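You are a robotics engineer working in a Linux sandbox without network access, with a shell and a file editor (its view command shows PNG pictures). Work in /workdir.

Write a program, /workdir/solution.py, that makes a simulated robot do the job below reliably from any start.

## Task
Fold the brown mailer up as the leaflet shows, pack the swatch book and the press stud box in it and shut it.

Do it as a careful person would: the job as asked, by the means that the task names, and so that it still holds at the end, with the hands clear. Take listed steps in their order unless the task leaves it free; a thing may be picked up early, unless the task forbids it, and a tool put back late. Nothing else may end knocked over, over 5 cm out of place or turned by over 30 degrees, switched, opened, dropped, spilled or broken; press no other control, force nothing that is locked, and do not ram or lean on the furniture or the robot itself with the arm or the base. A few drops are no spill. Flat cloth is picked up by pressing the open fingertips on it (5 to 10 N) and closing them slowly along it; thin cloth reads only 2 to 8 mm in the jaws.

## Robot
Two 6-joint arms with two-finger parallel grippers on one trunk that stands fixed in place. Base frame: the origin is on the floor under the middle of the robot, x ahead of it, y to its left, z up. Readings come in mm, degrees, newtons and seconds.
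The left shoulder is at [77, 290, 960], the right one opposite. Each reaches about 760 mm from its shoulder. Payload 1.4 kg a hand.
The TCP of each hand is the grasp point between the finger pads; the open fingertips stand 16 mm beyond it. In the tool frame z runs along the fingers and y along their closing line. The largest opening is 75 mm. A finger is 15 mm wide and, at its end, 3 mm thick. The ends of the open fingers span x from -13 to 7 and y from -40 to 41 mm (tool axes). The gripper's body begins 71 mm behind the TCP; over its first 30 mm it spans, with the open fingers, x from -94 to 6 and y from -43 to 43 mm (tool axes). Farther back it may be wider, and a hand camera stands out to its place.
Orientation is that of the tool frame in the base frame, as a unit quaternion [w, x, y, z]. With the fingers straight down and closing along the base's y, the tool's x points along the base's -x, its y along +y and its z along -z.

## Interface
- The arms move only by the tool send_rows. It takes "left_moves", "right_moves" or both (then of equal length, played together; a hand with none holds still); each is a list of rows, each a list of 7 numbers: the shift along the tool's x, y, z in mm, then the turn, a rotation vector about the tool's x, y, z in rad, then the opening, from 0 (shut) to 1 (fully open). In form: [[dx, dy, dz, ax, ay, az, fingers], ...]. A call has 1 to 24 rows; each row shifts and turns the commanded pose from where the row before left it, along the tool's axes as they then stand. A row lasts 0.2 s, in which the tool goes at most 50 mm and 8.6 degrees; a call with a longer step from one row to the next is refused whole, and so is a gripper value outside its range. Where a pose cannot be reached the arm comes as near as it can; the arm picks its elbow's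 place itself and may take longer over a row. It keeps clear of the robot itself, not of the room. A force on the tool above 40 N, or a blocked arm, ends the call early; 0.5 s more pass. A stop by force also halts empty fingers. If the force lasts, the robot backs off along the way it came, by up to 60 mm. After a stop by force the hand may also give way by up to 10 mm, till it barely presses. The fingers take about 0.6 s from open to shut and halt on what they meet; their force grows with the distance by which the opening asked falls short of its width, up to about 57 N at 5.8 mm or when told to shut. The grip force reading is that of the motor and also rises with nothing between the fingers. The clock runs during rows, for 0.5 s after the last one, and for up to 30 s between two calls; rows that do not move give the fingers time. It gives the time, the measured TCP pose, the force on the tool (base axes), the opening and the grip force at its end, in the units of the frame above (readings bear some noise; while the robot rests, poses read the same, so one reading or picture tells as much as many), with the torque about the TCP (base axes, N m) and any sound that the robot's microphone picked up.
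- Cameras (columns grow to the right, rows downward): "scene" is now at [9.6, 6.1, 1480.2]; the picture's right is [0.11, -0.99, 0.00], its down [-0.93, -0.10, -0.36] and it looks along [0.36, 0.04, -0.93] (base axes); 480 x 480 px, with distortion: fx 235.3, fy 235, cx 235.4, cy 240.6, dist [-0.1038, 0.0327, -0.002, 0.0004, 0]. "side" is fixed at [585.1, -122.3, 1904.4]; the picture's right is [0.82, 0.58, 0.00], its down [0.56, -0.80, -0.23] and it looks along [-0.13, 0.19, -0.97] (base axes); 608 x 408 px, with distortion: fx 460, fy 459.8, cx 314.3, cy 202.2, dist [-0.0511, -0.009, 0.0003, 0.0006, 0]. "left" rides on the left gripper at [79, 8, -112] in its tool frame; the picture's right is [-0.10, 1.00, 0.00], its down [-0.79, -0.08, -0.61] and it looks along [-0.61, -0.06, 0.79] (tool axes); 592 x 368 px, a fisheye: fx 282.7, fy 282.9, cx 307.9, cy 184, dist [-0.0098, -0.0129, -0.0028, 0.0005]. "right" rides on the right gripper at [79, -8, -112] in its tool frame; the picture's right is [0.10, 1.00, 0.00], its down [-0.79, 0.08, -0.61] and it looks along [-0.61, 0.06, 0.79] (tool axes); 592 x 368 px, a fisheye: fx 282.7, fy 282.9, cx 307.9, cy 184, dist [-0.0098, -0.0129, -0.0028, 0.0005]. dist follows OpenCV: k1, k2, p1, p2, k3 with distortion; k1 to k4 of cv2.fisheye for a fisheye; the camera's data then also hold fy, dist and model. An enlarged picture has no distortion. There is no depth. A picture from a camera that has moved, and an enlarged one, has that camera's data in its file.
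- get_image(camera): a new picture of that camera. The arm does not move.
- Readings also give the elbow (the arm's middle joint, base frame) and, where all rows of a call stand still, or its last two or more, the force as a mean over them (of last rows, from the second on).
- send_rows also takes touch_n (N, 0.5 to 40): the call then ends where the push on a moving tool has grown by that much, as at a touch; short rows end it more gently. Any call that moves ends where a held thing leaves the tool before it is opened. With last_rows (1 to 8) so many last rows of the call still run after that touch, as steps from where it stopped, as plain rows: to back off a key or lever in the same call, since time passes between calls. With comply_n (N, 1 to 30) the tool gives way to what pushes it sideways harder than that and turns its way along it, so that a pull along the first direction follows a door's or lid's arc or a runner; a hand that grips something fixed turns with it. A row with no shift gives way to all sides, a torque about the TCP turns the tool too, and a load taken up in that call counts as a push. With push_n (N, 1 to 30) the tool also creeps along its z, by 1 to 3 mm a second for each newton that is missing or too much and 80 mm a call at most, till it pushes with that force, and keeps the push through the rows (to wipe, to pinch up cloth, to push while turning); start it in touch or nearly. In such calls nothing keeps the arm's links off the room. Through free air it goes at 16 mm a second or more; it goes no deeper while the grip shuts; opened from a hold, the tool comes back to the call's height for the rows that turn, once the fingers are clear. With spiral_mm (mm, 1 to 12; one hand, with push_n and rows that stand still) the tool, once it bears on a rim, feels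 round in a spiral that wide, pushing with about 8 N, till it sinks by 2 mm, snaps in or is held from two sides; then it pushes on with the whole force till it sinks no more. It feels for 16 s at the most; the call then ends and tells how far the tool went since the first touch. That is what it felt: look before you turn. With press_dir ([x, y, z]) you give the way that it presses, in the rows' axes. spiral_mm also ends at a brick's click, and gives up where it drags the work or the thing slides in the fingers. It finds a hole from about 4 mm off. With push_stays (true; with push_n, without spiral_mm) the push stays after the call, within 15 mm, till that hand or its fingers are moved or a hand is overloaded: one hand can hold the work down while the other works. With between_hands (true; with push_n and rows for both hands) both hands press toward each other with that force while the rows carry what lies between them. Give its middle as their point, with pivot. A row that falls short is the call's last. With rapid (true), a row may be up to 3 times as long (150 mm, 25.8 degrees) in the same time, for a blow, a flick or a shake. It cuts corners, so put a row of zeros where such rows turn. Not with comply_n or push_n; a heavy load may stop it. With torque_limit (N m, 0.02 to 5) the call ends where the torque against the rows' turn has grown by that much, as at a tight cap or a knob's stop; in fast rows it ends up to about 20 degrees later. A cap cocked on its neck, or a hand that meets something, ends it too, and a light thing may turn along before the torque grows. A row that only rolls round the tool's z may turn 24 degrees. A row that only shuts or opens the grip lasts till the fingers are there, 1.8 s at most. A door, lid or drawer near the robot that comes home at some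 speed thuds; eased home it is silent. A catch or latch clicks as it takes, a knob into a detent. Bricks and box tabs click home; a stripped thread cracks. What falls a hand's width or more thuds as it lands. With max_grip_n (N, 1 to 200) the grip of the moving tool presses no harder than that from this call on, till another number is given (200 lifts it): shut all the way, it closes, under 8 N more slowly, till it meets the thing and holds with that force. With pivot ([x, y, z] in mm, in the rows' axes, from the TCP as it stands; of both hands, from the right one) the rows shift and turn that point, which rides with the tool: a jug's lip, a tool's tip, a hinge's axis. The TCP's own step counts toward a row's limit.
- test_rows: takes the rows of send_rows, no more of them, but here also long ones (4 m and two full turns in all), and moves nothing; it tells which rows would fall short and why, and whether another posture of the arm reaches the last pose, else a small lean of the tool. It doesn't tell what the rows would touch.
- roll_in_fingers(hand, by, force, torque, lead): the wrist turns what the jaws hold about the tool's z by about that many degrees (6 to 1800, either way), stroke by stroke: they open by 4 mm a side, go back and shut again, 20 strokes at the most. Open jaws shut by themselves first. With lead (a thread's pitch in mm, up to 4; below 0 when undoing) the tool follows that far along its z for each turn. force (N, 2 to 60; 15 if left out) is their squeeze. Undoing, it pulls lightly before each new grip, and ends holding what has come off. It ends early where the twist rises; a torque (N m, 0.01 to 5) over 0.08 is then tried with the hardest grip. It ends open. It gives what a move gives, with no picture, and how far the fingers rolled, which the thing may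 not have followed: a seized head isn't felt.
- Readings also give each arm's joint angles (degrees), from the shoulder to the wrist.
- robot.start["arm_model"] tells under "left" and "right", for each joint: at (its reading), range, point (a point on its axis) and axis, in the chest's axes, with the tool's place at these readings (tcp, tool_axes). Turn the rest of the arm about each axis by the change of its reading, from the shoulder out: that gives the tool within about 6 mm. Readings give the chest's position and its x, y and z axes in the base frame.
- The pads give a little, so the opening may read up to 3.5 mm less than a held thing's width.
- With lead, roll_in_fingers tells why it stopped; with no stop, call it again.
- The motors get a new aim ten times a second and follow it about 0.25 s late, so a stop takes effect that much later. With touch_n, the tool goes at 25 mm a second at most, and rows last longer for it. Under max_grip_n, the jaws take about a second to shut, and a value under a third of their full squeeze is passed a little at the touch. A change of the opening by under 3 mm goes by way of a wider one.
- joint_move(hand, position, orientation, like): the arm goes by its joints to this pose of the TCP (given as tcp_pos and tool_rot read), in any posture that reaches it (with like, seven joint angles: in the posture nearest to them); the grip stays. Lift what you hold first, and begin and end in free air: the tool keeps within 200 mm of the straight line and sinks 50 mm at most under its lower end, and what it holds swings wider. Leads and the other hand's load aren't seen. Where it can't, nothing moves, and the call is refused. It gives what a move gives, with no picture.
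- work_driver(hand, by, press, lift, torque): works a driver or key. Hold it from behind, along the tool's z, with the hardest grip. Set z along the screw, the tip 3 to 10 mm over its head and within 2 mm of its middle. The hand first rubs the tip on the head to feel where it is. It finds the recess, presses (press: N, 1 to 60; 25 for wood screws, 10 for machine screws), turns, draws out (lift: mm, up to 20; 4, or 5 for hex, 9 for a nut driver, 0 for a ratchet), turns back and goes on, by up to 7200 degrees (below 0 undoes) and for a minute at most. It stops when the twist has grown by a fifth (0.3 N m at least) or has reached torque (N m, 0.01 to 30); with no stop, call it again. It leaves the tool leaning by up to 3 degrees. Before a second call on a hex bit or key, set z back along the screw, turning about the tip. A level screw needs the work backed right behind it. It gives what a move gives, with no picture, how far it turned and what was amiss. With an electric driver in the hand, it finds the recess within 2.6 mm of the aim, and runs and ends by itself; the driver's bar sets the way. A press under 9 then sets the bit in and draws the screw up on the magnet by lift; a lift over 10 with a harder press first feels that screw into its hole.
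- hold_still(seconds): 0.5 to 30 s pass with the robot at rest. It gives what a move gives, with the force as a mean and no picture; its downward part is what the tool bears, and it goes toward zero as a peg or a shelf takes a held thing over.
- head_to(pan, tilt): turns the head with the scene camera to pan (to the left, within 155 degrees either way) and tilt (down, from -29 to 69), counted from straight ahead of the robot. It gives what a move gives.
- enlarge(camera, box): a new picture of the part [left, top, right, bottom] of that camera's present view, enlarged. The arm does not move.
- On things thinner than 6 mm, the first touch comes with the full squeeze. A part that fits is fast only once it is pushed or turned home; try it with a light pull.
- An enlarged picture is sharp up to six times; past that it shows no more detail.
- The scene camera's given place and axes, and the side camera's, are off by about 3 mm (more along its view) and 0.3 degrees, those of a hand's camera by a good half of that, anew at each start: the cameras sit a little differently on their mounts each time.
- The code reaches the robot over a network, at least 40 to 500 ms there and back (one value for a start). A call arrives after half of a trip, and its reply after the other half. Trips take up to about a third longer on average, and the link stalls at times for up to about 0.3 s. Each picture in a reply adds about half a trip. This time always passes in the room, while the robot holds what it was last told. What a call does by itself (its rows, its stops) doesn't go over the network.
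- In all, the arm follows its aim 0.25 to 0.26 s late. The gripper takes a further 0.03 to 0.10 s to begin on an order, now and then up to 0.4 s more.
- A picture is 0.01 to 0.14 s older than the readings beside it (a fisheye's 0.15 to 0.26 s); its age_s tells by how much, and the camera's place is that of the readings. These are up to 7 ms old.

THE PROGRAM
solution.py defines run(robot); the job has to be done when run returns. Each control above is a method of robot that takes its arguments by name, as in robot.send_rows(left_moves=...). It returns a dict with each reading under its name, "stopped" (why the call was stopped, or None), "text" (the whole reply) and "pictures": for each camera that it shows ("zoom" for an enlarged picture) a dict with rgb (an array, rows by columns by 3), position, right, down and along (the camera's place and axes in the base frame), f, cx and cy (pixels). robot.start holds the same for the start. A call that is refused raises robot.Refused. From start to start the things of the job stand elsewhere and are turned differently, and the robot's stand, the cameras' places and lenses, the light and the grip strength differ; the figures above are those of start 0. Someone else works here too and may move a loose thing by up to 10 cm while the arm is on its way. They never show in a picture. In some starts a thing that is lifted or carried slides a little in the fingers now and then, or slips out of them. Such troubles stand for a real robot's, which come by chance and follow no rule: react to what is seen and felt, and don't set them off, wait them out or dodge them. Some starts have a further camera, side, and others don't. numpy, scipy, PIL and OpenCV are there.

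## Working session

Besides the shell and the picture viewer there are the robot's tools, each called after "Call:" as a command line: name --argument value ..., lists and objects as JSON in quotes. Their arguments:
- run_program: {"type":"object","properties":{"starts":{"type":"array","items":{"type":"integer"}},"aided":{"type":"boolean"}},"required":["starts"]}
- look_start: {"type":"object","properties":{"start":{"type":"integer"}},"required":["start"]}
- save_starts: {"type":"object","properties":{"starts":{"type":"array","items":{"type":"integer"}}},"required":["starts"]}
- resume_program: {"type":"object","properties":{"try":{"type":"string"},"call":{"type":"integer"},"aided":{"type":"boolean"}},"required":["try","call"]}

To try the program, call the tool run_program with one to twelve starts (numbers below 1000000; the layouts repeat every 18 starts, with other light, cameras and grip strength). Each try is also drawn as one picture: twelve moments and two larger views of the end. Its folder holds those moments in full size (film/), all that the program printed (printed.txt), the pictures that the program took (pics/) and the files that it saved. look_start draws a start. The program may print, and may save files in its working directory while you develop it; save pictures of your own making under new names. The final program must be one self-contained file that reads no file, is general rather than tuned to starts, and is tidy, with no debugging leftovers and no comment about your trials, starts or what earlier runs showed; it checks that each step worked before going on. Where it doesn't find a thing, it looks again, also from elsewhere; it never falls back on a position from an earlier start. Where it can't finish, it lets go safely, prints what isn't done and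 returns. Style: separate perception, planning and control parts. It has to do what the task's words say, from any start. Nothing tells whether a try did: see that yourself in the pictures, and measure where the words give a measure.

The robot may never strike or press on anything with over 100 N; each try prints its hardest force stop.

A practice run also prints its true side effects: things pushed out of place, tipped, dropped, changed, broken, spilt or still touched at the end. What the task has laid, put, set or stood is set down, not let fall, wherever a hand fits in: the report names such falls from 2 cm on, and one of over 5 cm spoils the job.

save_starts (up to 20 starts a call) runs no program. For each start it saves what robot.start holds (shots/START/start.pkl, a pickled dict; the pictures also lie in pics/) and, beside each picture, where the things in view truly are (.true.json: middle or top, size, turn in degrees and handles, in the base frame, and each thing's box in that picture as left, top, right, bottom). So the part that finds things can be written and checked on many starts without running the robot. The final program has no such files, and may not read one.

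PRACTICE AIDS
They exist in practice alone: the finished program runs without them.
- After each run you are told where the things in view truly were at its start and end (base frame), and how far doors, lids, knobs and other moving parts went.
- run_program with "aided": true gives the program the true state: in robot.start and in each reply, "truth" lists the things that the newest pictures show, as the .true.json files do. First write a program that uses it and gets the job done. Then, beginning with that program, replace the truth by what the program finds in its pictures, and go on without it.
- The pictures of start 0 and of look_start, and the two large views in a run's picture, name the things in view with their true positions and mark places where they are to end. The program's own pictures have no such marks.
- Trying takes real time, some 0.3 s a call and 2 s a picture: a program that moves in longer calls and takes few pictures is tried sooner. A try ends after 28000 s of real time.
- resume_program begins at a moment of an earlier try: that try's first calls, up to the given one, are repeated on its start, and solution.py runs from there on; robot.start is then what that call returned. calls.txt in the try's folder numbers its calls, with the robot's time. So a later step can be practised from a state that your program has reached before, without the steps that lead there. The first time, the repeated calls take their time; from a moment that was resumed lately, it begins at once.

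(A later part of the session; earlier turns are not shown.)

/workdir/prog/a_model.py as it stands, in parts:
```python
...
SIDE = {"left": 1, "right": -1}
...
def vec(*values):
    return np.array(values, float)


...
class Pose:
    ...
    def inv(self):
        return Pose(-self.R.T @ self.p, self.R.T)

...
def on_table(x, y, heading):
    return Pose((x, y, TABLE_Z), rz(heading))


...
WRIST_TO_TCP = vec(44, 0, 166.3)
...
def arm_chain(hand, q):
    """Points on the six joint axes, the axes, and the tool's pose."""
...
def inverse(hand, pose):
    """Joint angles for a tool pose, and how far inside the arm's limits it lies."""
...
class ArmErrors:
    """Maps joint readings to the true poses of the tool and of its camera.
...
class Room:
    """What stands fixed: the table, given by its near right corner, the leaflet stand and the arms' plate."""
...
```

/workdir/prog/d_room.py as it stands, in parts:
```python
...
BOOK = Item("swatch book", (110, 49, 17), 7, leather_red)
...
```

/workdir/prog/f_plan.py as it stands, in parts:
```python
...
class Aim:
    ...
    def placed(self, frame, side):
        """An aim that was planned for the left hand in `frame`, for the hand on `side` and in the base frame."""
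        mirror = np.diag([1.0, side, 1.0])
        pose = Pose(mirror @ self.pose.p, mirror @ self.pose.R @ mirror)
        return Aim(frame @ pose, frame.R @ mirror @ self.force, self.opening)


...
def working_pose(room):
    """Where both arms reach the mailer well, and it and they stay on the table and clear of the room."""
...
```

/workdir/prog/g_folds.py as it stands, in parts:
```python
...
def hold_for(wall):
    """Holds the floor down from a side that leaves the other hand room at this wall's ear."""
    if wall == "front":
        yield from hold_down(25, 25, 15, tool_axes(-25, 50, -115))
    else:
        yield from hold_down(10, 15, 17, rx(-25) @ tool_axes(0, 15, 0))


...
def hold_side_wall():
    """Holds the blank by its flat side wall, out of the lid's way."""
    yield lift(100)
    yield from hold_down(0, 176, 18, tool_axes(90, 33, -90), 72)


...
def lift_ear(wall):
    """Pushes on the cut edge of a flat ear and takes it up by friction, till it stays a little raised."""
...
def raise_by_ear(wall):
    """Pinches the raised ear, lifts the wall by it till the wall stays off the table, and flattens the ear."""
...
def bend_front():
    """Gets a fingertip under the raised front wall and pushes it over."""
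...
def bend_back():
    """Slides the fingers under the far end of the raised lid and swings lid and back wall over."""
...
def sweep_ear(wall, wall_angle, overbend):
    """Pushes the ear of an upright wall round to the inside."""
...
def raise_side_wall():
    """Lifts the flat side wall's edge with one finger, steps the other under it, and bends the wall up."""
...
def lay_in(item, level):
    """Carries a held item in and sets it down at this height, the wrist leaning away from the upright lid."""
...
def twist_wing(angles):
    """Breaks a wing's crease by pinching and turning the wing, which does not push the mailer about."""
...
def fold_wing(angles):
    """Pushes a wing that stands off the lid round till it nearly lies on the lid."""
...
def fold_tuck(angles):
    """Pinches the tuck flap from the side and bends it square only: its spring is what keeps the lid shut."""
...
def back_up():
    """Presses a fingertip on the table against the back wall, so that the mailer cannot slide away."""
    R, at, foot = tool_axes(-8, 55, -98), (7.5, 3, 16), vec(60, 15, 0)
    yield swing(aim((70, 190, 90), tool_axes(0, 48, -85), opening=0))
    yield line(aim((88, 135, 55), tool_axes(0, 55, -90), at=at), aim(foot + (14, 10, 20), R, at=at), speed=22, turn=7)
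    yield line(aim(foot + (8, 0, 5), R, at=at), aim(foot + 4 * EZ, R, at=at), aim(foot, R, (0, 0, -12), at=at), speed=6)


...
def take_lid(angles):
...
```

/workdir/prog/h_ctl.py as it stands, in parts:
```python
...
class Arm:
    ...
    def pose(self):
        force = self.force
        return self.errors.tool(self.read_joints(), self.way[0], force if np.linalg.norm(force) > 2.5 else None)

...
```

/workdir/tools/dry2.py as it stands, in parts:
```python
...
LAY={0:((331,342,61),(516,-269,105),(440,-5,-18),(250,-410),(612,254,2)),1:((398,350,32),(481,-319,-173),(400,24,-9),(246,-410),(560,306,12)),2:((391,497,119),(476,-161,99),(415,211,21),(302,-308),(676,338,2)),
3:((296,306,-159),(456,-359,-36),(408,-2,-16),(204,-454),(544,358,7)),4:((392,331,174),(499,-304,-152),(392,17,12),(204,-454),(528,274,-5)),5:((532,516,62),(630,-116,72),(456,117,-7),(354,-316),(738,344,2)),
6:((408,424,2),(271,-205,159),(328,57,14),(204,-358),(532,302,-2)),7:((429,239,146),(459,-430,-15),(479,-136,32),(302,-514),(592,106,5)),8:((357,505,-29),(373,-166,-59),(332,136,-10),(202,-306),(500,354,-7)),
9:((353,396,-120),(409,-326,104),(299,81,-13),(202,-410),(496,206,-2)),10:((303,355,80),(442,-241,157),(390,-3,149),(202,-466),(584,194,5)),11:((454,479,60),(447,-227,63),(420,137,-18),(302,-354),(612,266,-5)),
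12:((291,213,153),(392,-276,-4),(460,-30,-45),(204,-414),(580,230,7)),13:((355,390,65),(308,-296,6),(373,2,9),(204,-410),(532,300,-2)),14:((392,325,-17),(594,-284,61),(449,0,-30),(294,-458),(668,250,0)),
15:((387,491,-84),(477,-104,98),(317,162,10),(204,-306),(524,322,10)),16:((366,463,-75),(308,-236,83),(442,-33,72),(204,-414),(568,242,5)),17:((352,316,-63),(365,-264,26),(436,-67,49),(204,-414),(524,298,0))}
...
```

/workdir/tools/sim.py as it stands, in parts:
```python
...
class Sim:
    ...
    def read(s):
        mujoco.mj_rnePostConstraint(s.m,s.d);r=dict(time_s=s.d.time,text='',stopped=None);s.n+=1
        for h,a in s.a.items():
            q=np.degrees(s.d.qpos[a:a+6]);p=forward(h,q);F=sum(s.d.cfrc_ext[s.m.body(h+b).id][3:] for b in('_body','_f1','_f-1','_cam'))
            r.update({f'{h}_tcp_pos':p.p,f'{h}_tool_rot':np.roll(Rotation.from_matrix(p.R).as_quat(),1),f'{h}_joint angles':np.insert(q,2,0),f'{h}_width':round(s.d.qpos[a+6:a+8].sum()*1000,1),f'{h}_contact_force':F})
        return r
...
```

```bash
cd /workdir; cat prog/i_job.py prog/e_watch.py
```

```text
UPRIGHT_WALLS = {"front": (55, 95), "back": (55, 95)}
BACK_UNDER_LOAD = 91.0    # the back wall settles here as soon as the lid is pushed forward


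class Job:
    """The steps of the job.  Each looks first, does only what is still to do, and checks the outcome."""

    def __init__(self, robot):
        self.rig = Rig(robot)
        self.watcher = Watcher(self.rig)
        self.left, self.right = self.rig.arms
        self.goal = None

    @property
    def mailer(self):
        return self.watcher.mailer

    @property
    def room(self):
        return self.watcher.room

    def steps(self):
        return [("measure the mailer and the arms", self.measure),
                ("slide the mailer to where both hands reach it", self.lay_out),
                ("fold the front wall up", self.fold_front),
                ("fold the back wall up", self.fold_back),
                ("fold the ears in", self.fold_ears),
                ("lock the left side wall", self.lock_left_wall),
                ("lock the right side wall", self.lock_right_wall),
                ("pack the swatch book", lambda: self.pack(BOOK, CARD)),
                ("pack the press stud box", lambda: self.pack(STUD_BOX, CARD + BOOK.size[2])),
                ("fold the lid's wings and tuck flap", self.fold_lid_flaps),
                ("shut the lid", self.shut_lid)]

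    def do(self, arm, *pieces):
        for strokes in pieces:
            self.rig.perform(arm, self.mailer.pose, strokes)

    def park(self, *arms):
        self.rig.swing({arm: aim((205, 440 * arm.side, 965), tool_axes(0), opening=0) for arm in arms or self.rig.arms})

    def free_hands(self):
        """Takes both hands out of the work, the higher one first."""
        for arm in sorted(self.rig.arms, key=lambda arm: -arm.tip[2]):
            self.rig.let_go(arm)
            if self.mailer:
                aside = shortfall(arm.side * self.mailer.pose.inv()(arm.tip)[1], 200)
                self.rig.move({arm: [Aim(arm.aim.pose.shifted(arm.side * aside * EY))]}, speed=20)
            self.park(arm)

    def require(self, least):
        for name, angle in least.items():
            if self.mailer[name] < angle:
                raise Failure(f"the {name} panel stands at {self.mailer[name]:.0f} degrees")

    # ---- getting ready ------------------------------------------------------

    def measure(self):
        self.park()
        for arm in self.rig.arms:
            self.rig.rebase(arm)
            arm.aim_here()
        self.watcher.survey()
        self.goal = working_pose(self.room)
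        blank = self.mailer.pose
        for arm in self.rig.arms:
            self.calibrate(arm)
        if np.linalg.norm(self.watcher.look().pose.minus(blank)) > 4:
            raise Failure("the mailer moved while the arms were measured against it")

    def calibrate(self, arm):
        shots = []
        between = self.goal.shifted(0.3 * (self.mailer.pose.p - self.goal.p))
        for pose in calibration_poses(arm.errors, self.room, between):
            self.rig.swing({arm: Aim(pose, opening=0)}, rest=2)
            shots.append((arm.read_joints(), arm.way[0], self.rig.picture(arm.hand)))
        errors, agreeing = fit_arm_errors(arm.hand, shots, self.mailer.pose)
        if agreeing < 5:
            raise Failure(f"the {arm.hand} hand's pictures of the mailer do not agree")
        arm.errors, arm.aim.pose = errors, errors.tool(arm.goal_joints)
        self.park(arm)

    def lay_out(self):
        self.watcher.look()
        for item in (BOOK, STUD_BOX):
            self.clear_away(item)
        for _ in range(8):
            error = self.mailer.pose.minus(self.goal)
            if np.all(np.abs(error[[0, 1, 5]]) < (7, 12, 2.5)):
                return self.park()
            path = slide_path(self.room, self.mailer.pose, self.goal)
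            self.drag([pose for pose in path if abs(wrap(pose.heading - path[0].heading)) < 56])
        raise Failure("the mailer does not follow the fingers")

    def drag(self, path):
        """Presses two fingertips on the flat blank and draws it along a path."""
        points, arms = drag_points(path[0], path[-1]), self.rig.arms
        middle = path[len(path) // 2].heading

        def on_blank(arm, pose, above=0.0):
            R = rz(pose.heading - middle) @ tool_axes(0, 10, -90 * arm.side)
            return tool_at(pose(points[arm.hand]) + above * EZ, R)

        def drawing(arm):
            poses = [on_blank(arm, pose) for pose in path]
            forces = 4 * unit(np.diff([pose(TIP) for pose in poses], axis=0)) - 8 * EZ
            return [Aim(pose, force) for pose, force in zip(poses, [forces[0], *forces])]

        self.rig.swing({arm: Aim(on_blank(arm, path[0], 45), opening=0) for arm in arms})
        self.rig.move({arm: [Aim(on_blank(arm, path[0], 5))] for arm in arms})
        self.rig.move({arm: [Aim(on_blank(arm, path[0]), push * EZ) for push in (0, -8)] for arm in arms}, speed=4)
        self.rig.move({arm: drawing(arm) for arm in arms}, speed=6, turn=3, rest=2)
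        self.rig.move({arm: [Aim(arm.aim.pose, -6 * EZ), Aim(arm.aim.pose), Aim(on_blank(arm, path[-1], 50))]
                       for arm in arms})
        self.watcher.mailer = self.mailer.changed(pose=path[-1])
        self.watcher.look()

    # ---- handling the items -------------------------------------------------

    def find(self, item):
        """The item's pose on the table, and the arm nearer to it."""
        pose = self.watcher.locate(item)
        if not pose:
            self.rig.swing({arm: aim((260, 300 * arm.side, 1080), tool_axes(0, 30, 0)) for arm in self.rig.arms})
            pose = self.watcher.locate(item)
            self.park()
        if not pose:
            raise Failure(f"the {item.name} was not found")
        return pose, min(self.rig.arms, key=lambda arm: np.linalg.norm(pose.p - arm_base(arm.hand)))

    def pick(self, arm, item, pose, grip):
        """Looks at the item once more from just above it, grips it and lifts it."""
        self.rig.swing({arm: Aim(backed_off(pose @ grip, 105), opening=FULL_OPENING)}, rest=2)
        seen = self.watcher.locate_by_hand(arm, item, pose.p)
        if not seen or np.linalg.norm(seen.p - pose.p) > 30 or abs(wrap(seen.heading - pose.heading, 180)) > 10:
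            raise Failure(f"the {item.name} is not where it was")
        goal = on_table(*seen.p[:2], pose.heading + wrap(seen.heading - pose.heading, 180)) @ grip
        self.rig.move({arm: [Aim(backed_off(goal, 30))]}, speed=18)
        self.rig.move({arm: [Aim(goal)]}, speed=7, rest=1)
        if arm.tip[2] > goal(TIP)[2] + 8:
            raise Failure(f"the fingers did not get round the {item.name}")
        self.rig.perform(arm, goal, [jaws(0, 30), feel(item.size[1] - 8), lift(45), feel(item.size[1] - 8)])

    def carry(self, arm, item, pose, grip, goal):
        self.pick(arm, item, pose, grip)
        place = goal @ grip
        self.rig.swing({arm: Aim(place.shifted(45 * EZ))})
        self.rig.perform(arm, place, [feel(item.size[1] - 8)])
        self.rig.move({arm: [Aim(place.shifted(8 * EZ)), Aim(place, -1.5 * EZ)]}, speed=7, rest=1)
        self.rig.grip(arm, FULL_OPENING)
        self.rig.move({arm: [Aim(place), Aim(backed_off(place, 100))]})
        self.park(arm)

    def clear_away(self, item):
        """Moves an item that is in the way or cannot be taken upright; the other arm takes over if room is short."""
        needed = needed_areas(self.room, self.mailer.pose, self.goal)
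        pose, arm = self.find(item)
        if FreeTable(self.room, needed).gap(pose(item.foot)) > 8 and best_grip(arm.errors, self.room, pose)[1] > 0:
            return
        other = BOOK if item is STUD_BOX else STUD_BOX
        taken = [place(other.foot[:4]) for place in [self.watcher.locate(other)] if place]
        for taker in (self.left if arm is self.right else self.right, None):
            grip = best_grip(arm.errors, self.room, pose, ANY_LEAN)[0]
            places = FreeTable(self.room, needed + taken).places(item, arm.hand, pose.p)
            goal = parking_pose(self.room, places, arm.errors, grip, arm.errors)
            if goal:
                return self.carry(arm, item, pose, grip, goal)
            if taker:
                beside_blank = FreeTable(self.room, [self.mailer.pose(flat(OUTLINE))] + taken)
                goal = parking_pose(self.room, beside_blank.places(item, arm.hand, arm_base(taker.hand)),
                                    arm.errors, grip, taker.errors, ANY_LEAN)
            if not goal:
                raise Failure(f"there is no free place for the {item.name}")
            self.carry(arm, item, pose, grip, goal)
            pose, arm = goal, taker

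    def pack(self, item, level):
        self.park()
        self.watcher.look()
        if self.watcher.holds(item):
            return
        pose, arm = self.find(item)
        if best_grip(arm.errors, self.room, pose)[1] < -8:
            self.clear_away(item)
            pose, arm = self.find(item)
        self.pick(arm, item, pose, best_grip(arm.errors, self.room, pose, others=self.mailer.solids())[0])
        self.rig.lift(arm, 50)
        self.do(arm, lay_in(item, level))
        self.park(arm)
        if not self.watcher.holds(item):
            raise Failure(f"the {item.name} is not in the mailer")

    # ---- the walls ----------------------------------------------------------

    def loosen(self, wall):
        """Gets a flat wall to stand off the table, so that a finger fits under it."""
        if self.mailer[wall] < 7:
            self.do(self.right, lift_ear(wall), raise_by_ear(wall))
            self.watcher.expect({wall: 13, f"right {wall} ear": 4})

    def fold_front(self):
        self.watcher.look({"front": (0, 95)})
        self.do(self.left, hold_for("front"))
        self.loosen("front")
        self.do(self.left, brace_for_front())
        self.do(self.right, bend_front())
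        self.do(self.left, [lift(70)])
        self.watcher.expect({"front": 80})
        self.watcher.look({"front": (0, 95)})
        self.require({"front": 68})

    def fold_back(self):
        self.do(self.left, hold_for("back"))
        self.watcher.look({"back": (0, 95)})
        self.loosen("back")
        self.do(self.left, hold_side_wall())
        self.watcher.look({"back": (0, 70)})
        self.require({"back": 6})
        self.do(self.right, bend_back())
        self.watcher.expect({"back": 77})
        self.watcher.look({"back": (0, 95)})
        self.require({"back": 68})
        self.do(self.left, [lift(70)])

    def fold_ears(self):
        for worker, holder in ((self.right, self.left), (self.left, self.right)):
            self.do(holder, hold_inside())
            self.sweep_ears(worker, 68, 144)
            if worker is self.left:
                self.raise_side(worker)
            self.do(holder, leave_inside())

    def sweep_ears(self, arm, wanted, overbend):
        """Bends the ears on an arm's side inward till they stay at about the wanted angle."""
        ears = {wall: f"{arm.hand} {wall} ear" for wall in ("back", "front")}
        ranges = UPRIGHT_WALLS | dict.fromkeys(ears.values(), (-10, 100))
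        self.watcher.look(ranges)
        for _ in range(2):
            loose = [wall for wall, ear in ears.items() if self.mailer[ear] < wanted]
            if loose:
                self.do(arm, *[sweep_ear(wall, self.mailer[wall], overbend) for wall in loose])
                self.watcher.look(ranges, [{ears[wall]: 80 for wall in loose}])
        self.require(dict.fromkeys(ears.values(), wanted - 4))

    def raise_side(self, arm):
        outer = f"{arm.hand} outer"
        for _ in range(3):
            if self.mailer[outer] < 15:
                self.do(arm, raise_side_wall())
                self.watcher.expect({outer: 28})
                self.watcher.look({outer: (0, 50)})
        self.require({outer: 15})

    def square_walls(self):
        """Presses on the right ears till front and back wall stand upright, and keeps pressing."""
        for _ in range(2):
            start = vec(*map(self.watcher.look(UPRIGHT_WALLS).angles.get, END))
            frame, asked = self.mailer.pose, vec(90, 90)
            self.do(self.right, press_ears(start))
            for _ in range(4):
                self.watcher.expect(dict.fromkeys(END, 88))
                walls = vec(*map(self.watcher.look(dict.fromkeys(END, (65, 98))).angles.get, END))
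                if walls.min() > 85.5:
                    return
                if walls.min() < 76:
                    break
                asked = asked + 0.8 * np.clip(90 - walls, -3, 8)
                pressing = on_ears(asked, ear_reach(start), 82, 11, tilt=0.8 * (asked[0] - asked[1]))
                self.rig.perform(self.right, frame, [line(pressing, speed=1.5, turn=3, rest=3)])
            self.do(self.right, [lift(60)])
        raise Failure("the front and back walls do not stay upright")

    def side_state(self, arm):
        """Whether a side wall is still "unrolled", has been rolled and has "sprung" back, or "stands" rolled."""
        outer, top, inner = (f"{arm.hand} {part}" for part in ("outer", "top", "inner"))
        self.watcher.look({outer: (-5, 95)}, [{top: angle, inner: angle + 3} for angle in (0, 55, 86)])
        return "unrolled" if self.mailer[top] < 25 else "sprung" if self.mailer[outer] < 78 else "stands"

    def roll_and_lock(self, arm, state):
        """Rolls a side wall over the ears and presses it home till both tabs have clicked."""
        self.rig.clicks = 0
        if state == "unrolled":
            self.raise_side(arm)
            self.do(arm, stand_wall_up(), roll_inner_wall(10))
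        elif state == "sprung":
            self.do(arm, catch_wall(), roll_inner_wall(30))
        else:
            self.do(arm, astride_wall())
        for force in (9, 12, 12, 15, 15):
            if self.rig.clicks < 2:
                self.do(arm, pinch_wall() if arm.width > 11 else [], seat_wall(force))
        self.do(arm, leave_wall())
        self.watcher.expect({f"{arm.hand} {wall} ear": 90 for wall in END})
        if self.side_state(arm) != "stands" or self.rig.clicks < 2 and state != "stands":
            raise Failure(f"the tabs of the {arm.hand} wall are not in their slots")

    def lock_left_wall(self):
        state = self.side_state(self.left)
        if state != "stands":
            self.square_walls()
        self.roll_and_lock(self.left, state)
        self.do(self.right, [lift(60), swing(aim((0, 230, 120), tool_axes(80, 10, -90)))])

    def lock_right_wall(self):
        state = self.side_state(self.right)
        self.do(self.left, clamp_wall())
        if state == "unrolled" and self.mailer["right outer"] < 15:
            self.sweep_ears(self.right, 80, 156)
        self.roll_and_lock(self.right, state)
        self.do(self.left, leave_wall())

    # ---- the lid ------------------------------------------------------------

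    def look_at_lid(self, ranges=None):
        """The mailer's angles as they will be once the lid is pushed on."""
        for measured in (False, True):
            slope = self.mailer["back"] + self.mailer["lid"]
            self.watcher.expect({"back": BACK_UNDER_LOAD, "lid": slope - BACK_UNDER_LOAD})
            if not measured:
                self.watcher.look({"lid": (-20, 25)} | (ranges or {}))
        return self.mailer.angles

    def fold_lid_flaps(self):
        self.watcher.look()
        for worker, holder in ((self.left, self.right), (self.right, self.left)):
            wing = f"{worker.hand} wing"
            self.do(holder, hold_rim())
            for _ in range(3):
                if self.look_at_lid({wing: (-10, 105)})[wing] > 82:
                    break
                angles = self.mailer.angles
                self.do(worker, twist_wing(angles) if angles[wing] < 25 else [], fold_wing(angles))
                self.watcher.expect({wing: 90})
            else:
                raise Failure(f"the {wing} springs back too far")
            if worker is self.right:
                self.do(worker, fold_tuck(self.mailer.angles))
                self.watcher.expect({"tuck": 44})
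            self.do(holder, leave_rim())
        self.look_at_lid({"tuck": (-10, 80)})
        self.require({"tuck": 28})

    def shut_lid(self):
        self.look_at_lid({"lid": (-20, 95), "tuck": (10, 100)})
        if self.mailer["lid"] > 20:
            raise Failure("the lid hangs half open")
        self.do(self.right, back_up())
        angles = self.look_at_lid({"tuck": (20, 80)})
        self.do(self.left, take_lid(angles))
        offset = np.zeros(3)
        for slope, tuck in TUCK_ENTRY:
            offset = self.steer(self.left, astride_tuck(angles, slope, tuck), offset)
        self.do(self.left, press_lid(angles, offset))
        self.do(self.right, leave_back())
        self.park()
        self.watcher.expect({"lid": 89, "tuck": 88})
        self.look_at_lid({"lid": (20, 95), "left wing": (0, 100), "right wing": (0, 100)})
        self.require({"lid": 82, "left wing": 60, "right wing": 60})

    def steer(self, arm, goal, offset):
        """Brings the fingertips onto an aim against the card's spring; returns the offset that this took."""
        for _ in range(3):
            self.do(arm, [line(Aim(goal.pose.shifted(offset), goal.force), speed=5, rest=1)])
            error = (self.mailer.pose.inv()(arm.tip) - goal.pose(TIP)) * (1, 0, 1)
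            offset = np.clip(offset - 0.8 * error, -35, 35)
            if np.linalg.norm(error) < 3:
                break
        return offset

    def attempt(self, step, tries=4):
        """Runs a step, and after a failure frees the hands and runs it again; returns the last failure."""
        for _ in range(tries):
            try:
                return step()
            except Failure as failure:
                trouble = failure
            try:
                self.free_hands()
            except Failure as failure:
                trouble = failure
        return trouble


def run(robot):
    job = Job(robot)
    steps = job.steps()
    for done, (_, step) in enumerate(steps):
        trouble = job.attempt(step)
        if trouble:
            print(f"Stopped because {trouble}. Not done: {'; '.join(name for name, _ in steps[done:])}.")
            return
    print("The mailer is folded, packed and shut.")
class Watcher:
    """Keeps track of the room, the mailer and the items with the robot's cameras."""

    def __init__(self, rig):
        self.rig = rig
        self.scene = self.room = self.mailer = None

    def close_up(self, points, margin=0):
        """An enlarged scene picture that holds the given points."""
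        pixels = self.scene.project(points)
        middle = (pixels.min(0) + pixels.max(0)) / 2
        half = max(np.ptp(pixels, axis=0).max() / 2 + margin, 38)
        box = np.clip(np.r_[middle - half, middle + half], 0, self.scene.rgb.shape[0] - 1)
        reply = self.rig.call("enlarge", camera="scene", box=[int(v) for v in box])
        return View(reply["pictures"]["zoom"], self.scene.pose)

    def survey(self):
        """Finds the flat blank, corrects the scene camera's pose by it, and finds the table and the leaflet."""
        for pan, tilt in ((0, 60), (0, 68), (15, 55), (-15, 55)):
            self.rig.call("head_to", pan=pan, tilt=tilt)
            self.scene = View(self.rig.picture("scene"))
            rough, _ = search_blank(self.scene)
            view = self.close_up(rough(flat(OUTLINE)))
            level = fit_blank(view, rough, (20, 20, 0.01, 0.001, 0.001, 5), (20, 10, 5, 3))[0]
            seen, _, agreeing = fit_blank(view, level, (5, 5, 5, 0.3, 0.3, 1), (3, 3))
            if agreeing > 120:
                break
        else:
            raise Failure("no flat mailer was found")
        self.mailer = Mailer(on_table(*seen.p[:2], seen.heading))
        self.scene.pose = self.mailer.pose @ seen.inv() @ self.scene.pose
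        corner = table_corner(self.scene)
        self.room = Room(corner, find_leaflet(self.scene, corner))

    def expect(self, angles):
        self.mailer = self.mailer.changed(angles)

    def look(self, ranges=None, cases=({},)):
        """Measures the mailer's place and the creases in `ranges`; searches wider if it is not where it was.

        Each of `cases` is a guess at some angles, and the one that the picture bears out best is taken."""
        hands = [body for arm in self.rig.arms for body in hand_solids(arm.hand, arm.pose, arm.width)]

        def fitted(mailer):
            guesses = [mailer.changed(case) for case in cases]
            fit = MailerFit(self.close_up(np.vstack([guess.corners() for guess in guesses]), 10), hands)
            best = max((fit.follow(guess, ranges or {}) for guess in guesses), key=fit.evidence)
            return best, fit.agreement(best)

        found, agreement = fitted(self.mailer)
        if agreement < 0.66:
            wide = MailerFit(self.close_up(self.mailer.corners(), 40), hands)
            moved = fitted(wide.slide(wide.slide(self.mailer, 120, 40), 40, 16))
            found, agreement = max((found, agreement), moved, key=lambda pair: pair[1])
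        if agreement < 0.5:
            raise Failure("the mailer does not look as it should")
        self.mailer = found.changed(pose=on_table(*found.pose.p[:2], found.pose.heading))
        return self.mailer

    def locate(self, item):
        """The item's pose on the table, or None."""
        spots = item_spots(View(self.rig.picture("scene"), self.scene.pose), item, self.room.corner)
        return next(filter(None, (self.locate_near(item, spot) for spot in spots)), None)

    def locate_near(self, item, spot):
        return find_item(self.close_up(spot + block((-110, -110, 0), (110, 110, 0))), item, spot)

    def locate_by_hand(self, arm, item, near):
        """The pose of an item under a hand: by that hand's camera if it can tell, else by the scene camera."""
        return (find_item(View(self.rig.picture(arm.hand), arm.pose @ arm.errors.camera), item, near)
                or self.locate_near(item, near))

    def holds(self, item):
        """Whether the item is seen through the open top of the mailer."""
        opening = self.mailer.pose([[(x, y, 62) for x in range(-54, 55, 2)] for y in range(-90, 91, 2)])
        view = self.close_up(opening.reshape(-1, 3))
        colours = sample(cv2.GaussianBlur(view.rgb, (0, 0), 1), view.project(opening))
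        return (item.colour(colours) > 1).mean() > 0.035
```

```bash
cd /workdir; cat tools/plib.py tools/clear.py tools/mk.py tools/harness.py; ls runs | tail -20
```

```text
import sys,glob,pickle,json,time
def program(): return '\n\n\n'.join(open(f).read().strip('\n') for f in sorted(glob.glob('/workdir/prog/[a-z]_*.py')))+'\n'
exec(compile(program(),'prog','exec'))
np.set_printoptions(precision=1, suppress=True, linewidth=200, legacy='1.25')
import io
class _U(pickle.Unpickler):
    def persistent_load(s,i): return None if i=='robot' else np.zeros(i,'f') if isinstance(i,tuple) else globals()[i]
def load_ck(run,i): return _U(io.BytesIO(pickle.load(open(glob.glob(f'/workdir/runs/{run}')[0]+f'/ck_{i}.pkl','rb'))[2])).load()
def load_log(run): return {n:(name,k,r) for n,name,k,r in pickle.load(open(glob.glob(f'/workdir/runs/{run}')[0]+'/log.pkl','rb'))}
def pic_at(run,n):
    L=load_log(run);d=glob.glob(f'/workdir/runs/{run}')[0];ns=[m for m in L if L[m][2].get('pictures')]
    fs=sorted(f for f in glob.glob(d+'/pics/*.png') if not f.split('/')[-1].startswith('000'))[-len(ns):]
    p=dict(list(L[n][2]['pictures'].values())[0]);p['rgb']=cv2.imread(fs[ns.index(n)])[...,::-1].copy();return p
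def readings_at(run,n):
    L=load_log(run);return next(L[m][2] for m in range(n,0,-1) if m in L and 'left_tcp_pos' in L[m][2])
def look_at(run,n):
    "state before the look whose first picture is call n -> (mailer, fit, truth angles)"
    d=glob.glob(f'/workdir/runs/{run}')[0];_,p,h,ang,rng,sp,arms=next(l for l in pickle.load(open(d+'/looks.pkl','rb')) if l[0]==n)
    hands=[b for hand,P,R,w in arms for b in hand_solids(hand,Pose(P,R),w)]
    return Mailer(on_table(*p[:2],h)).changed(ang),MailerFit(View(pic_at(run,n),Pose(*sp)),hands),rng
exec(open('/workdir/tools/plib.py').read())
def clearance(strokes,mailer,names,hand='left',show=True):
    "min gap (mm) between the hand's solids and sampled points of the named panels, per stroke"
    pts=np.vstack([mailer.panel(n)(PANEL_EDGES[n][0]) for n in names]);own=sum([[n]*len(PANEL_EDGES[n][0]) for n in names],[]);E=ArmErrors(hand);op=0;last=None;room=Room(vec(200,-400),None)
    for i,s in enumerate(strokes):
        if s.kind=='jaws': op=s.opening
        out=[]
        for a in s.aims:
            a=a.placed(mailer.pose,SIDE[hand]);op=op if a.opening is None else a.opening
            for u in((.25,.5,.75,1) if last else(1,)):
                p=a.pose if u==1 else last.toward(a,u).pose if s.kind=='line' else E.tool(E.joints(last.pose)[0]*(1-u)+u*E.joints(a.pose)[0])
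                S=np.array(hand_solids(hand,p,op));g=(S[...,:3]@pts.T+S[...,3:]).max(1);k=np.unravel_index(g.argmin(),g.shape);out.append((round(g.min()),int(k[0]),own[k[1]],round(E.joints(p)[1]),round(room.arm_gap(hand,p))))
            last=a
        if out: print(' ',i,s.kind,min(out)[:3],'margin',min(o[3] for o in out),'plate',min(o[4] for o in out),end=';')
    print()
#!/usr/bin/env python3
"""mk.py final | mk.py LAST TRIES [run_glob:ck ...] [exp.py] -> solution.py (several checkpoints: chosen by the reply they resume from)"""
import sys,glob,zlib,base64,pickle
src='\n\n\n'.join(open(f).read().strip('\n') for f in sorted(glob.glob('/workdir/prog/[a-z]_*.py')))+'\n';a=sys.argv[1:]
if a[0]!='final':
    st={};exp=''
    for x in a[2:]:
        if x.endswith('.py'): exp+=open(x).read();continue
        g,ck=x.split(':');run=glob.glob(f'/workdir/runs/{g}')[0];b=open(f'{run}/ck_{ck}.pkl','rb').read();n=pickle.loads(b)[0];print('resume',run.split('/')[-1],'call',n)
        st[next(r['text'] for m,_,_,r in pickle.load(open(run+'/log.pkl','rb')) if m==n)[:600]]=base64.b64encode(zlib.compress(b)).decode()
    src+=open('/workdir/tools/harness.py').read()+f'\nSTATES={st!r};LAST={a[0]};TRIES={a[1]}\n'+exp
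compile(src,'solution.py','exec');open('/workdir/solution.py','w').write(src)


# ---- development harness ----
import pickle, base64, zlib, traceback, sys, io, time
np.set_printoptions(precision=1, suppress=True, linewidth=200, legacy='1.25')
def say(*a): print(*[round(float(x),2) if isinstance(x,(float,np.floating)) else x for x in a],file=_OUT,flush=True)
ABBR={'front wall':'F','back wall':'B','lid':'lid','tuck flap':'tuck'}
for _n in('left','right'):
    for _a,_b in(('front ear','fe'),('back ear','be'),('outer wall','o'),('wall top','t'),('inner wall','i'),('lid wing','w')): ABBR[_n+' '+_a]=_n[0].upper()+_b
LONG={(n[0].upper()+''.join(w[0] for w in n.split()[1:]) if ' ' in n else {'front':'F','back':'B'}.get(n,n)):n for n in PANELS if n!='floor'}
class Spy:
    def __init__(s,robot,n): s._r=robot;s.start=robot.start;s.Refused=robot.Refused;s.n=n;s.log=[];s.last={}
    def __getattr__(s,name):
        def f(**k):
            s.n+=1;r=getattr(s._r,name)(**k);s.last=r
            s.log.append((s.n,name,k,{x:({c:{u:w for u,w in p.items() if u!='rgb'} for c,p in y.items()} if x=='pictures' else y) for x,y in r.items()}))
            odd=[l for l in r['text'].split('\n') if any(w in l for w in('short','heard','stopped'))]
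            if odd: say('  #',s.n,*[o[:110] for o in odd])
            return r
        return f
def truth():
    T={}
    for t in SPY.last.get('truth') or []:
        if t['name'][13:] in ABBR and 'moves' in t: T[ABBR[t['name'][13:]]]=t['now']
        elif 'centre' in t: T[t['name']]=t
    return T
def keep(label): cv2.imwrite('pk_%03d_%s.jpg'%(SPY.n,label.replace(' ','_')),list(SPY.last['pictures'].values())[0]['rgb'][...,::-1],[1,96])
def patch(cls,name):
    def deco(f): old=getattr(cls,name);setattr(cls,name,lambda *a,**k:f(old,*a,**k))
    return deco
@patch(MailerFit,'agreement')
def _(old,s,m): global AG;AG=old(s,m);return AG
@patch(Watcher,'look')
def _(old,s,ranges=None,cases=({},)):
    before=s.mailer;LOOKS.append((SPY.n+1,before.pose.p,before.pose.heading,before.angles,ranges,(s.scene.pose.p,s.scene.pose.R),[(a.hand,a.pose.p,a.pose.R,a.width) for a in s.rig.arms]))
    try: return old(s,ranges,cases)
    finally:
        m=s.mailer;T=truth();t=T.get('brown mailer');keep('look');e=m.pose.minus(on_table(*t['centre'][:2],t['yaw']+90))[[0,1,5]].round() if t else ''
        say('[%d]'%SPY.n,'%.0f,%.0f,%.0f'%(*m.pose.p[:2],m.pose.heading),e,'%.2f'%AG,*[f"{k}={m[n]:.0f}"+(f"({T[k]:.0f})" if abs(T.get(k,m[n])-m[n])>3 else '') for k,n in LONG.items() if n in(ranges or{}) or abs(T.get(k,m[n])-m[n])>(8 if k[1:] not in('t','i') else 14)])
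def _item(s,how,item,p):
    t=truth().get(item.name);keep(how);say('[%d]'%SPY.n,how,item.name[:5],p and np.r_[p.p[:2],p.heading].round(),p and t and np.r_[p.p[:2]-t['centre'][:2],wrap(p.heading-t['yaw'],180)].round());return p
@patch(Watcher,'locate')
def _(old,s,item): return _item(s,'loc',item,old(s,item))
@patch(Watcher,'locate_by_hand')
def _(old,s,arm,item,near): return _item(s,'hand',item,old(s,arm,item,near))
@patch(Watcher,'holds')
def _(old,s,item):
    r=old(s,item);t=truth().get(item.name);keep('holds');say('[%d]'%SPY.n,'holds',r,t and(s.mailer.pose.inv()(t['centre']).round(),t['yaw'],t['tilt']));return r
@patch(Watcher,'survey')
def _(old,s):
    old(s);l=find_leaflet(s.scene,s.room.corner);g=working_pose(s.room);pickle.dump(s.scene.data,open('scene.pkl','wb'))
    say('survey',s.mailer.pose.p[:2],s.mailer.pose.heading,s.room.corner,l and np.r_[l.p[:2],l.heading],'goal',g.p[:2],g.heading)
_fae=fit_arm_errors
def fit_arm_errors(h,shots,b): r=_fae(h,shots,b);say('cal',len(shots),r[1],r[0].params[:9].round());return r
@patch(Rig,'perform')
def _(old,s,arm,frame,strokes):
    name=getattr(strokes,'__name__','')
    for i,st in enumerate(strokes):
        old(s,arm,frame,[st])
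        print(SPY.n,arm.hand[0],name,i,st.kind,'tip',frame.inv()(arm.tip).round(),'err',((arm.tip-arm.aim.pose(TIP))@frame.R).round(),'F',arm.force@frame.R,'w',arm.width,arm.reading('grip_force'),file=_DET,flush=True)
        if (name,i) in PEEK: peek(f'{name}{i}')
def peek(label):
    w=JOB.watcher;w.close_up(w.mailer.pose(block((-110,-150,0),(130,150,100))));keep(label);T=truth()
    print('   ',label,*[f'{k}={T[k]:.0f}' for k in LONG if abs(T.get(k,0))>1.5],file=_DET,flush=True)
class _P(pickle.Pickler):
    def persistent_id(s,o):
        if isinstance(o,Spy): return 'robot'
        if isinstance(o,type) and globals().get(o.__name__) is o and o.__name__!='Rotation': return o.__name__
        if isinstance(o,np.ndarray) and o.size>50000: return o.shape
class _U(pickle.Unpickler):
    def persistent_load(s,i): return SPY if i=='robot' else np.zeros(i,'f') if isinstance(i,tuple) else globals()[i]
def run(robot):
    global _OUT,_DET,SPY,JOB,LOOKS
    _OUT=open('out.txt','w');_DET=open('det.txt','w');SPY=Spy(robot,0);LOOKS=[];first=0
    try:
        if STATES:
            import difflib;STATE=STATES[max(STATES,key=lambda k:difflib.SequenceMatcher(None,k,robot.start['text'][:600],False).ratio())]
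            SPY.n,first,b=pickle.loads(zlib.decompress(base64.b64decode(STATE)));JOB=_U(io.BytesIO(b)).load()
            if 'left_tcp_pos' in robot.start: JOB.rig.readings=robot.start
        else: JOB=Job(SPY)
        if 'experiment' in globals(): experiment(JOB)
        for i,(name,step) in list(enumerate(JOB.steps()))[first:LAST+1]:
            def logged():
                try: return step()
                except Failure as f: say('!! FAIL',SPY.n,f);raise
            t=JOB.attempt(logged,TRIES)
            if t: say('!! GAVE UP',name,t);break
            b=io.BytesIO();_P(b).dump(JOB);pickle.dump((SPY.n,i+1,b.getvalue()),open(f'ck_{i}.pkl','wb'));say('== CK',i,name[:22],'call',SPY.n,'t',JOB.rig.readings['time_s'])
    except Exception:
        say(*[l.strip()[-40:] for l in traceback.format_exc().split("\n") if l.startswith("  File")],traceback.format_exc()[-200:])
    pickle.dump(SPY.log,open('log.pkl','wb'));pickle.dump(LOOKS,open('looks.pkl','wb'))
PEEK={('lift_ear',3),('raise_by_ear',6),('bend_front',3),('bend_back',4),('raise_side_wall',4),('stand_wall_up',3),('catch_wall',2),('roll_inner_wall',0),('pinch_wall',1),('seat_wall',2),('seat_wall',3),('lay_in',5),('twist_wing',5),('fold_wing',2),('fold_tuck',5),('take_lid',3),('press_lid',0),('press_lid',2)}
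042_start13
043_start13
044_start13
045_start10
045_start15
045_start16
045_start2
045_start5
045_start7
045_start8
045_start9
046_start23
046_start27
046_start28
046_start31
047_start31
048_start31
049_start31
050_start31
051_start31
```

```bash
cd /workdir; cat tools/dry2.py; cat tools/lg.py tools/ang.py tools/tab.py tools/ed.py
```

```text
exec(open('/workdir/tools/plib.py').read())
LAY={0:((331,342,61),(516,-269,105),(440,-5,-18),(250,-410),(612,254,2)),1:((398,350,32),(481,-319,-173),(400,24,-9),(246,-410),(560,306,12)),2:((391,497,119),(476,-161,99),(415,211,21),(302,-308),(676,338,2)),
3:((296,306,-159),(456,-359,-36),(408,-2,-16),(204,-454),(544,358,7)),4:((392,331,174),(499,-304,-152),(392,17,12),(204,-454),(528,274,-5)),5:((532,516,62),(630,-116,72),(456,117,-7),(354,-316),(738,344,2)),
6:((408,424,2),(271,-205,159),(328,57,14),(204,-358),(532,302,-2)),7:((429,239,146),(459,-430,-15),(479,-136,32),(302,-514),(592,106,5)),8:((357,505,-29),(373,-166,-59),(332,136,-10),(202,-306),(500,354,-7)),
9:((353,396,-120),(409,-326,104),(299,81,-13),(202,-410),(496,206,-2)),10:((303,355,80),(442,-241,157),(390,-3,149),(202,-466),(584,194,5)),11:((454,479,60),(447,-227,63),(420,137,-18),(302,-354),(612,266,-5)),
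12:((291,213,153),(392,-276,-4),(460,-30,-45),(204,-414),(580,230,7)),13:((355,390,65),(308,-296,6),(373,2,9),(204,-410),(532,300,-2)),14:((392,325,-17),(594,-284,61),(449,0,-30),(294,-458),(668,250,0)),
15:((387,491,-84),(477,-104,98),(317,162,10),(204,-306),(524,322,10)),16:((366,463,-75),(308,-236,83),(442,-33,72),(204,-414),(568,242,5)),17:((352,316,-63),(365,-264,26),(436,-67,49),(204,-414),(524,298,0))}
class Fake:
    Refused=KeyError
    def __init__(s):
        s.start={'text':'','stopped':None,'heard':'click, click'}
        for h in SIDE:
            p=tool_at((270,390*SIDE[h],940),tool_axes(0));s.start.update({h+'_tcp_pos':p.p,h+'_tool_rot':[0,0,1,0],h+'_joint angles':np.insert(inverse(h,p)[0],2,0),h+'_width':60,h+'_contact_force':[0,0,0]})
    def __getattr__(s,n): return lambda **k:s.start
REC=[];_jf=Arm.joints_for;CUR=[''];ITEM={};MOVES=[];PATHS=[]
def jf(s,a):
    try: q=_jf(s,a);m=s.errors.joints(a.pose,a.force)[1];e=np.linalg.norm(s.errors.tool(q,force=a.force).minus(a.pose)[3:])
    except Failure: q,m=s.errors.joints(a.pose);e=99
    REC.append((s.hand[0]+':'+CUR[0],s.errors.tool(q),e,s.hand));return q
Arm.joints_for=jf;T=[0]
def send(s,c,**k): s.clicks=2;T[0]+=.2*len(c)+.9*((len(c)+23)//24)
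Rig.send=send;Arm.tip=property(lambda s:s.aim.pose(TIP));Rig.rebase=lambda s,a:0;Rig.picture=lambda *a:0
_pf=Rig.perform
def pf(s,a,f,st): o=CUR[0];CUR[0]=getattr(st,'__name__',o);_pf(s,a,f,st);CUR[0]=o
Rig.perform=pf
def look(s,r=None,cases=None):
    if cases and s.rig.clicks: k=list(r)[0];s.expect(cases[-1]|{k:90}) if s.mailer[k]>15 and s.mailer[k.split()[0]+' front ear']==90 else 0
    if r and 'left outer' in r and s.mailer['left outer']<50: s.expect(dict(front=72,back=72))
    return s.mailer
Watcher.look=look;Watcher.locate=lambda s,i:ITEM[i];Watcher.locate_by_hand=lambda s,a,i,n:ITEM[i];H=[0]
def holds(s,i): H[0]+=1;return H[0]%2==0
Watcher.holds=holds
def fit_arm_errors(h,shots,b): NS.append(len(shots));return ArmErrors(h),len(shots)
_ca=Job.carry
def carry(s,a,i,p,g,q): _ca(s,a,i,p,g,q);ITEM[i]=q;VIA.append((i,q));MOVES.append(f"{i.name[0]}{a.hand[0]}:{np.degrees(np.arccos(-g.R[2,2])):.0f}")
Job.carry=carry;VIA=[]
_dr=Job.drag
def drag(s,p): PATHS.extend(p);_dr(s,p)
Job.drag=drag;NS=[]
def go(n):
    b,st,m,c,l=LAY[n];ITEM.update({BOOK:on_table(*b),STUD_BOX:on_table(*st)});[x.clear() for x in(REC,MOVES,PATHS,NS,VIA)];T[0]=0;t0=time.time()
    def survey(s): s.mailer=Mailer(on_table(*m));s.room=Room(vec(*c),on_table(*l))
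    Watcher.survey=survey;job=Job(Fake())
    for name,step in job.steps():
        CUR[0]=name.split()[0]
        try: step()
        except Failure as f: print('FAIL',name,f);break
    E={};G={}
    for k,p,e,h in REC:
        E[k]=max(E.get(k,0),round(e));G[k]=min(G.get(k,99),round(job.room.arm_gap(h,p)))
    lid=Mailer(job.goal).changed(dict(back=86,lid=2));S=[b for nm,b in zip(PANELS,lid.solids()) if nm in family('lid')];L={}
    for k,p,e,h in REC:
        if k[2:] in('stand_wall_up','roll_inner_wall','seat_wall','clamp_wall','lay_in','catch_wall'): L[k]=min(L.get(k,99),round(job.room.arm_gap(h,p,S)))
    print(L)
    print(n,job.goal.p[:2],NS,*MOVES,'ease',{k:v for k,v in E.items() if v>2},'gap',{k:v for k,v in G.items() if v<8},'slide',[round(job.room.gap(p(flat(OUTLINE))).min()) for p in PATHS[:1]],round(min([99]+[job.room.gap(p(flat(OUTLINE))).min() for p in PATHS])),round(T[0]),round(time.time()-t0))
    im=np.full((250,400,3),255,np.uint8);px=lambda P:np.int32(np.c_[(620-P[:,1])/3,(880-P[:,0])/3]);dr=lambda P,c:cv2.polylines(im,[px(P)],True,c)
    for p in PATHS[::3]: dr(p(flat(OUTLINE)),(200,200,200))
    for z in LOW_HAND_ZONES: dr(job.goal(z),(180,255,180))
    dr(on_table(*m)(flat(OUTLINE)),(0,150,255));dr(job.goal(flat(OUTLINE)),(0,0,0));dr(flat(c+vec((0,0),(0,1),(1,1),(1,0))*TABLE_SIZE),(0,0,0));dr(on_table(*l)(flat([(0,0),(193,0),(193,420),(0,420)])),(255,0,255))
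    for i,p in((BOOK,b),(STUD_BOX,st)): dr(on_table(*p)(i.corners[:12]),(0,0,255));dr(ITEM[i](i.corners[:12]),(255,0,0))
    for i,q in VIA: dr(q(i.corners[:12]),(255,0,0))
    cv2.putText(im,str(n),(3,20),0,.6,(0,0,0));return im
if __name__=='__main__':
    I=[go(int(n)) for n in sys.argv[1:] or LAY];I+=[I[0]*0]*(-len(I)%4);cv2.imwrite('/workdir/pics/m.png',cv2.resize(np.vstack([np.hstack(I[k:k+4]) for k in range(0,len(I),4)]),None,fx=.8,fy=.8,interpolation=3))
import sys,pickle,glob
run=glob.glob('/workdir/runs/'+sys.argv[1])[0];a,b=map(int,sys.argv[2:4]);h=sys.argv[4] if len(sys.argv)>4 else 'left'
for n,name,k,r in pickle.load(open(run+'/log.pkl','rb')):
    if a<=n<=b and f'{h}_width' in r:
        rows=k.get(h+'_moves') or []
        print(n,name,r['time_s'],len(rows),[round(x[6]*75) for x in rows[:1]+rows[-1:]],{x:y for x,y in k.items() if x in('max_grip_n',)},'w',r[h+'_width'],'g',r[h+'_grip_force'],'F',r[h+'_contact_force'],r.get('stopped'),r.get('heard'))
import sys,pickle,glob
ABBR={'front wall':'F','back wall':'B','lid':'lid','tuck flap':'tuck'}
for _n in('left','right'):
    for _a,_b in(('front ear','fe'),('back ear','be'),('outer wall','o'),('wall top','t'),('inner wall','i'),('lid wing','w')): ABBR[_n+' '+_a]=_n[0].upper()+_b
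g,a,b,*keys=sys.argv[1:]
for run in sorted(glob.glob('/workdir/runs/'+g)):
    for n,name,k,r in pickle.load(open(run+'/log.pkl','rb')):
        T={ABBR[t['name'][13:]]:t['now'] for t in r.get('truth') or [] if 'moves' in t and t['name'][13:] in ABBR}
        if int(a)<=n<=int(b) and r.get('pictures'): print(n,*[f'{k}={T[k]:.0f}' for k in keys if k in T],end=' | ')
    print()
import sys,pickle,glob,numpy as np
def tab(T,h):
    try: o,t,i=(np.radians(T[f'brown mailer {h} {p}']) for p in('outer wall','wall top','inner wall'))
    except KeyError: return None
    return np.degrees([o,t,i]).round(1),round(103.3+61*np.cos(o)+6.7*np.cos(o+t)+62.4*np.cos(o+t+i),1),round(1.45+61*np.sin(o)+6.7*np.sin(o+t)+62.4*np.sin(o+t+i),1)
if __name__=='__main__':
  for g in sys.argv[1:]:
   for run in sorted(glob.glob('/workdir/runs/'+g)):
    last={};w={}
    for n,name,k,r in pickle.load(open(run+'/log.pkl','rb')):
        if 'left_width' in r: w=r
        if r.get('heard'): print(n,r['heard'])
        T={t['name']:t.get('now') for t in r.get('truth') or []}
        for h in('left','right'):
            x=tab(T,h) if r.get('pictures') else None
            if x and x[0][2]>40 and last.get(h)!=x[1:]: print(run[-11:],n,h[0],*x,'w',w.get(h+'_width'),w.get(h+'_grip_force'),'F',w.get(h+'_contact_force'),'F,B',T.get('brown mailer front wall'),T.get('brown mailer back wall'));last[h]=x[1:]
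def rep(f,a,b):
    f='/workdir/prog/'+f if '/' not in f else f
    s=open(f).read();assert s.count(a)==1,(f,s.count(a),a[:60]);open(f,'w').write(s.replace(a,b))
def repdef(f,start,end,b):
    f='/workdir/prog/'+f;s=open(f).read();assert s.count(start)==1,(s.count(start),start);i=s.index(start);j=s.index(end,i+1) if end else len(s);open(f,'w').write(s[:i]+b+s[j:])
```

```bash
cd /workdir; cat > tools/elb.py <<'EOF'
exec(open('/workdir/tools/plib.py').read())
def table(pose):
    A=dict(front=88,back=91,lid=-3,tuck=0);A.update({'left wing':0,'right wing':0})
    A2=A|{'left wing':92,'right wing':92,'tuck':44}
    G={'R':[('lift_earF',lift_ear('front')),('lift_earB',lift_ear('back')),('raiseF',raise_by_ear('front')),('raiseB',raise_by_ear('back')),('bendF',bend_front()),('bendB',bend_back()),
        ('sweepB',sweep_ear('back',77,144)),('side',raise_side_wall()),('twist',twist_wing(A)),('wing',fold_wing(A)),('tuck',fold_tuck(A)),('backup',back_up()),('lay',lay_in(BOOK,3))],
       'L':[('holdB',hold_for('back')),('holdS',hold_side_wall()),('sweepB',sweep_ear('back',77,144)),('twist',twist_wing(A)),('wing',fold_wing(A)),('lid',take_lid(A2)),('lay',lay_in(BOOK,3))]}
    out=[]
    for h,hand in(('R','right'),('L','left')):
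        E=ArmErrors(hand)
        for n,g in G[h]:
            v=[]
            for s in g:
                for a in s.aims:
                    a=a.placed(pose,SIDE[hand]);p=E.stand.inv()@a.pose;q,m=inverse(hand,p)
                    pts=arm_chain(hand,q)[0];w=p.p-p.R@WRIST_TO_TCP;over=np.linalg.norm(w-pts[5])
                    v.append(q[2]-over)
            out.append(f'{h}{n}={min(v):.0f}')
    print(pose.p[:2],round(pose.heading),*out)
if __name__=='__main__':
  for p in((394,0,3),(402,0,6),(402,0,0),(390,0,0),(382,0,0),(414,0,0),(418,0,2),(394,-60,4),(390,30,0)): table(on_table(*p))
EOF
python3 tools/elb.py; python3 - <<'EOF'
exec(open('/workdir/tools/dry2.py').read().split("class Fake")[0])
for n,(b,st,m,c,l) in LAY.items():
    g=working_pose(Room(vec(*c),on_table(*l)));print(n,g.p[:2],round(g.heading),end=' | ')
EOF
```

```text
[394.   0.] 3 Rlift_earF=97 Rlift_earB=43 RraiseF=100 RraiseB=59 RbendF=72 RbendB=49 RsweepB=96 Rside=105 Rtwist=83 Rwing=103 Rtuck=75 Rbackup=56 Rlay=81 LholdB=107 LholdS=121 LsweepB=108 Ltwist=96 Lwing=115 Llid=76 Llay=77
[402.   0.] 6 Rlift_earF=95 Rlift_earB=26 RraiseF=91 RraiseB=39 RbendF=62 RbendB=25 RsweepB=87 Rside=95 Rtwist=72 Rwing=94 Rtuck=65 Rbackup=39 Rlay=80 LholdB=107 LholdS=124 LsweepB=111 Ltwist=100 Lwing=119 Llid=76 Llay=74
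[402.   0.] 0 Rlift_earF=95 Rlift_earB=42 RraiseF=103 RraiseB=64 RbendF=75 RbendB=53 RsweepB=100 Rside=107 Rtwist=87 Rwing=107 Rtuck=79 Rbackup=60 Rlay=77 LholdB=104 LholdS=114 LsweepB=100 Ltwist=87 Lwing=107 Llid=71 Llay=77
[390.   0.] 0 Rlift_earF=98 Rlift_earB=50 RraiseF=107 RraiseB=70 RbendF=80 RbendB=60 RsweepB=104 Rside=110 Rtwist=91 Rwing=111 Rtuck=83 Rbackup=66 Rlay=80 LholdB=107 LholdS=117 LsweepB=104 Ltwist=91 Lwing=111 Llid=75 Llay=80
[382.   0.] 0 Rlift_earF=100 Rlift_earB=55 RraiseF=109 RraiseB=74 RbendF=83 RbendB=65 RsweepB=106 Rside=112 Rtwist=94 Rwing=113 Rtuck=86 Rbackup=70 Rlay=82 LholdB=109 LholdS=119 LsweepB=106 Ltwist=94 Lwing=113 Llid=77 Llay=82
[414.   0.] 0 Rlift_earF=92 Rlift_earB=29 RraiseF=99 RraiseB=57 RbendF=70 RbendB=45 RsweepB=96 Rside=103 Rtwist=82 Rwing=104 Rtuck=74 Rbackup=52 Rlay=74 LholdB=101 LholdS=110 LsweepB=96 Ltwist=82 Lwing=104 Llid=66 Llay=74
[418.   0.] 2 Rlift_earF=91 Rlift_earB=11 RraiseF=94 RraiseB=47 RbendF=63 RbendB=31 RsweepB=90 Rside=99 Rtwist=76 Rwing=98 Rtuck=68 Rbackup=42 Rlay=74 LholdB=101 LholdS=113 LsweepB=99 Ltwist=86 Lwing=106 Llid=67 Llay=72
[394. -60.] 4 Rlift_earF=109 Rlift_earB=58 RraiseF=95 RraiseB=44 RbendF=70 RbendB=44 RsweepB=89 Rside=94 Rtwist=74 Rwing=95 Rtuck=70 Rbackup=50 Rlay=97 LholdB=98 LholdS=125 LsweepB=111 Ltwist=101 Lwing=118 Llid=65 Llay=52
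[390.  30.] 0 Rlift_earF=91 Rlift_earB=38 RraiseF=108 RraiseB=71 RbendF=79 RbendB=58 RsweepB=105 Rside=109 Rtwist=93 Rwing=112 Rtuck=84 Rbackup=64 Rlay=70 LholdB=111 LholdS=115 LsweepB=101 Ltwist=88 Lwing=108 Llid=79 Llay=89
0 [402.   0.] 1 | 1 [402.   0.] 1 | 2 [402.   0.] 1 | 3 [402.   0.] 1 | 4 [402.   6.] 2 | 5 [418.   0.] 0 | 6 [402.   0.] 2 | 7 [406. -60.] 0 | 8 [402.   6.] 3 | 9 [398.  -6.] 6 | 10 [402.   0.] 1 | 11 [402.   0.] 1 | 12 [402.   0.] 1 | 13 [402.   0.] 2 | 14 [402.   0.] 1 | 15 [402.  -6.] 1 | 16 [402.   0.] 1 | 17 [402. -30.] 1 | 
```

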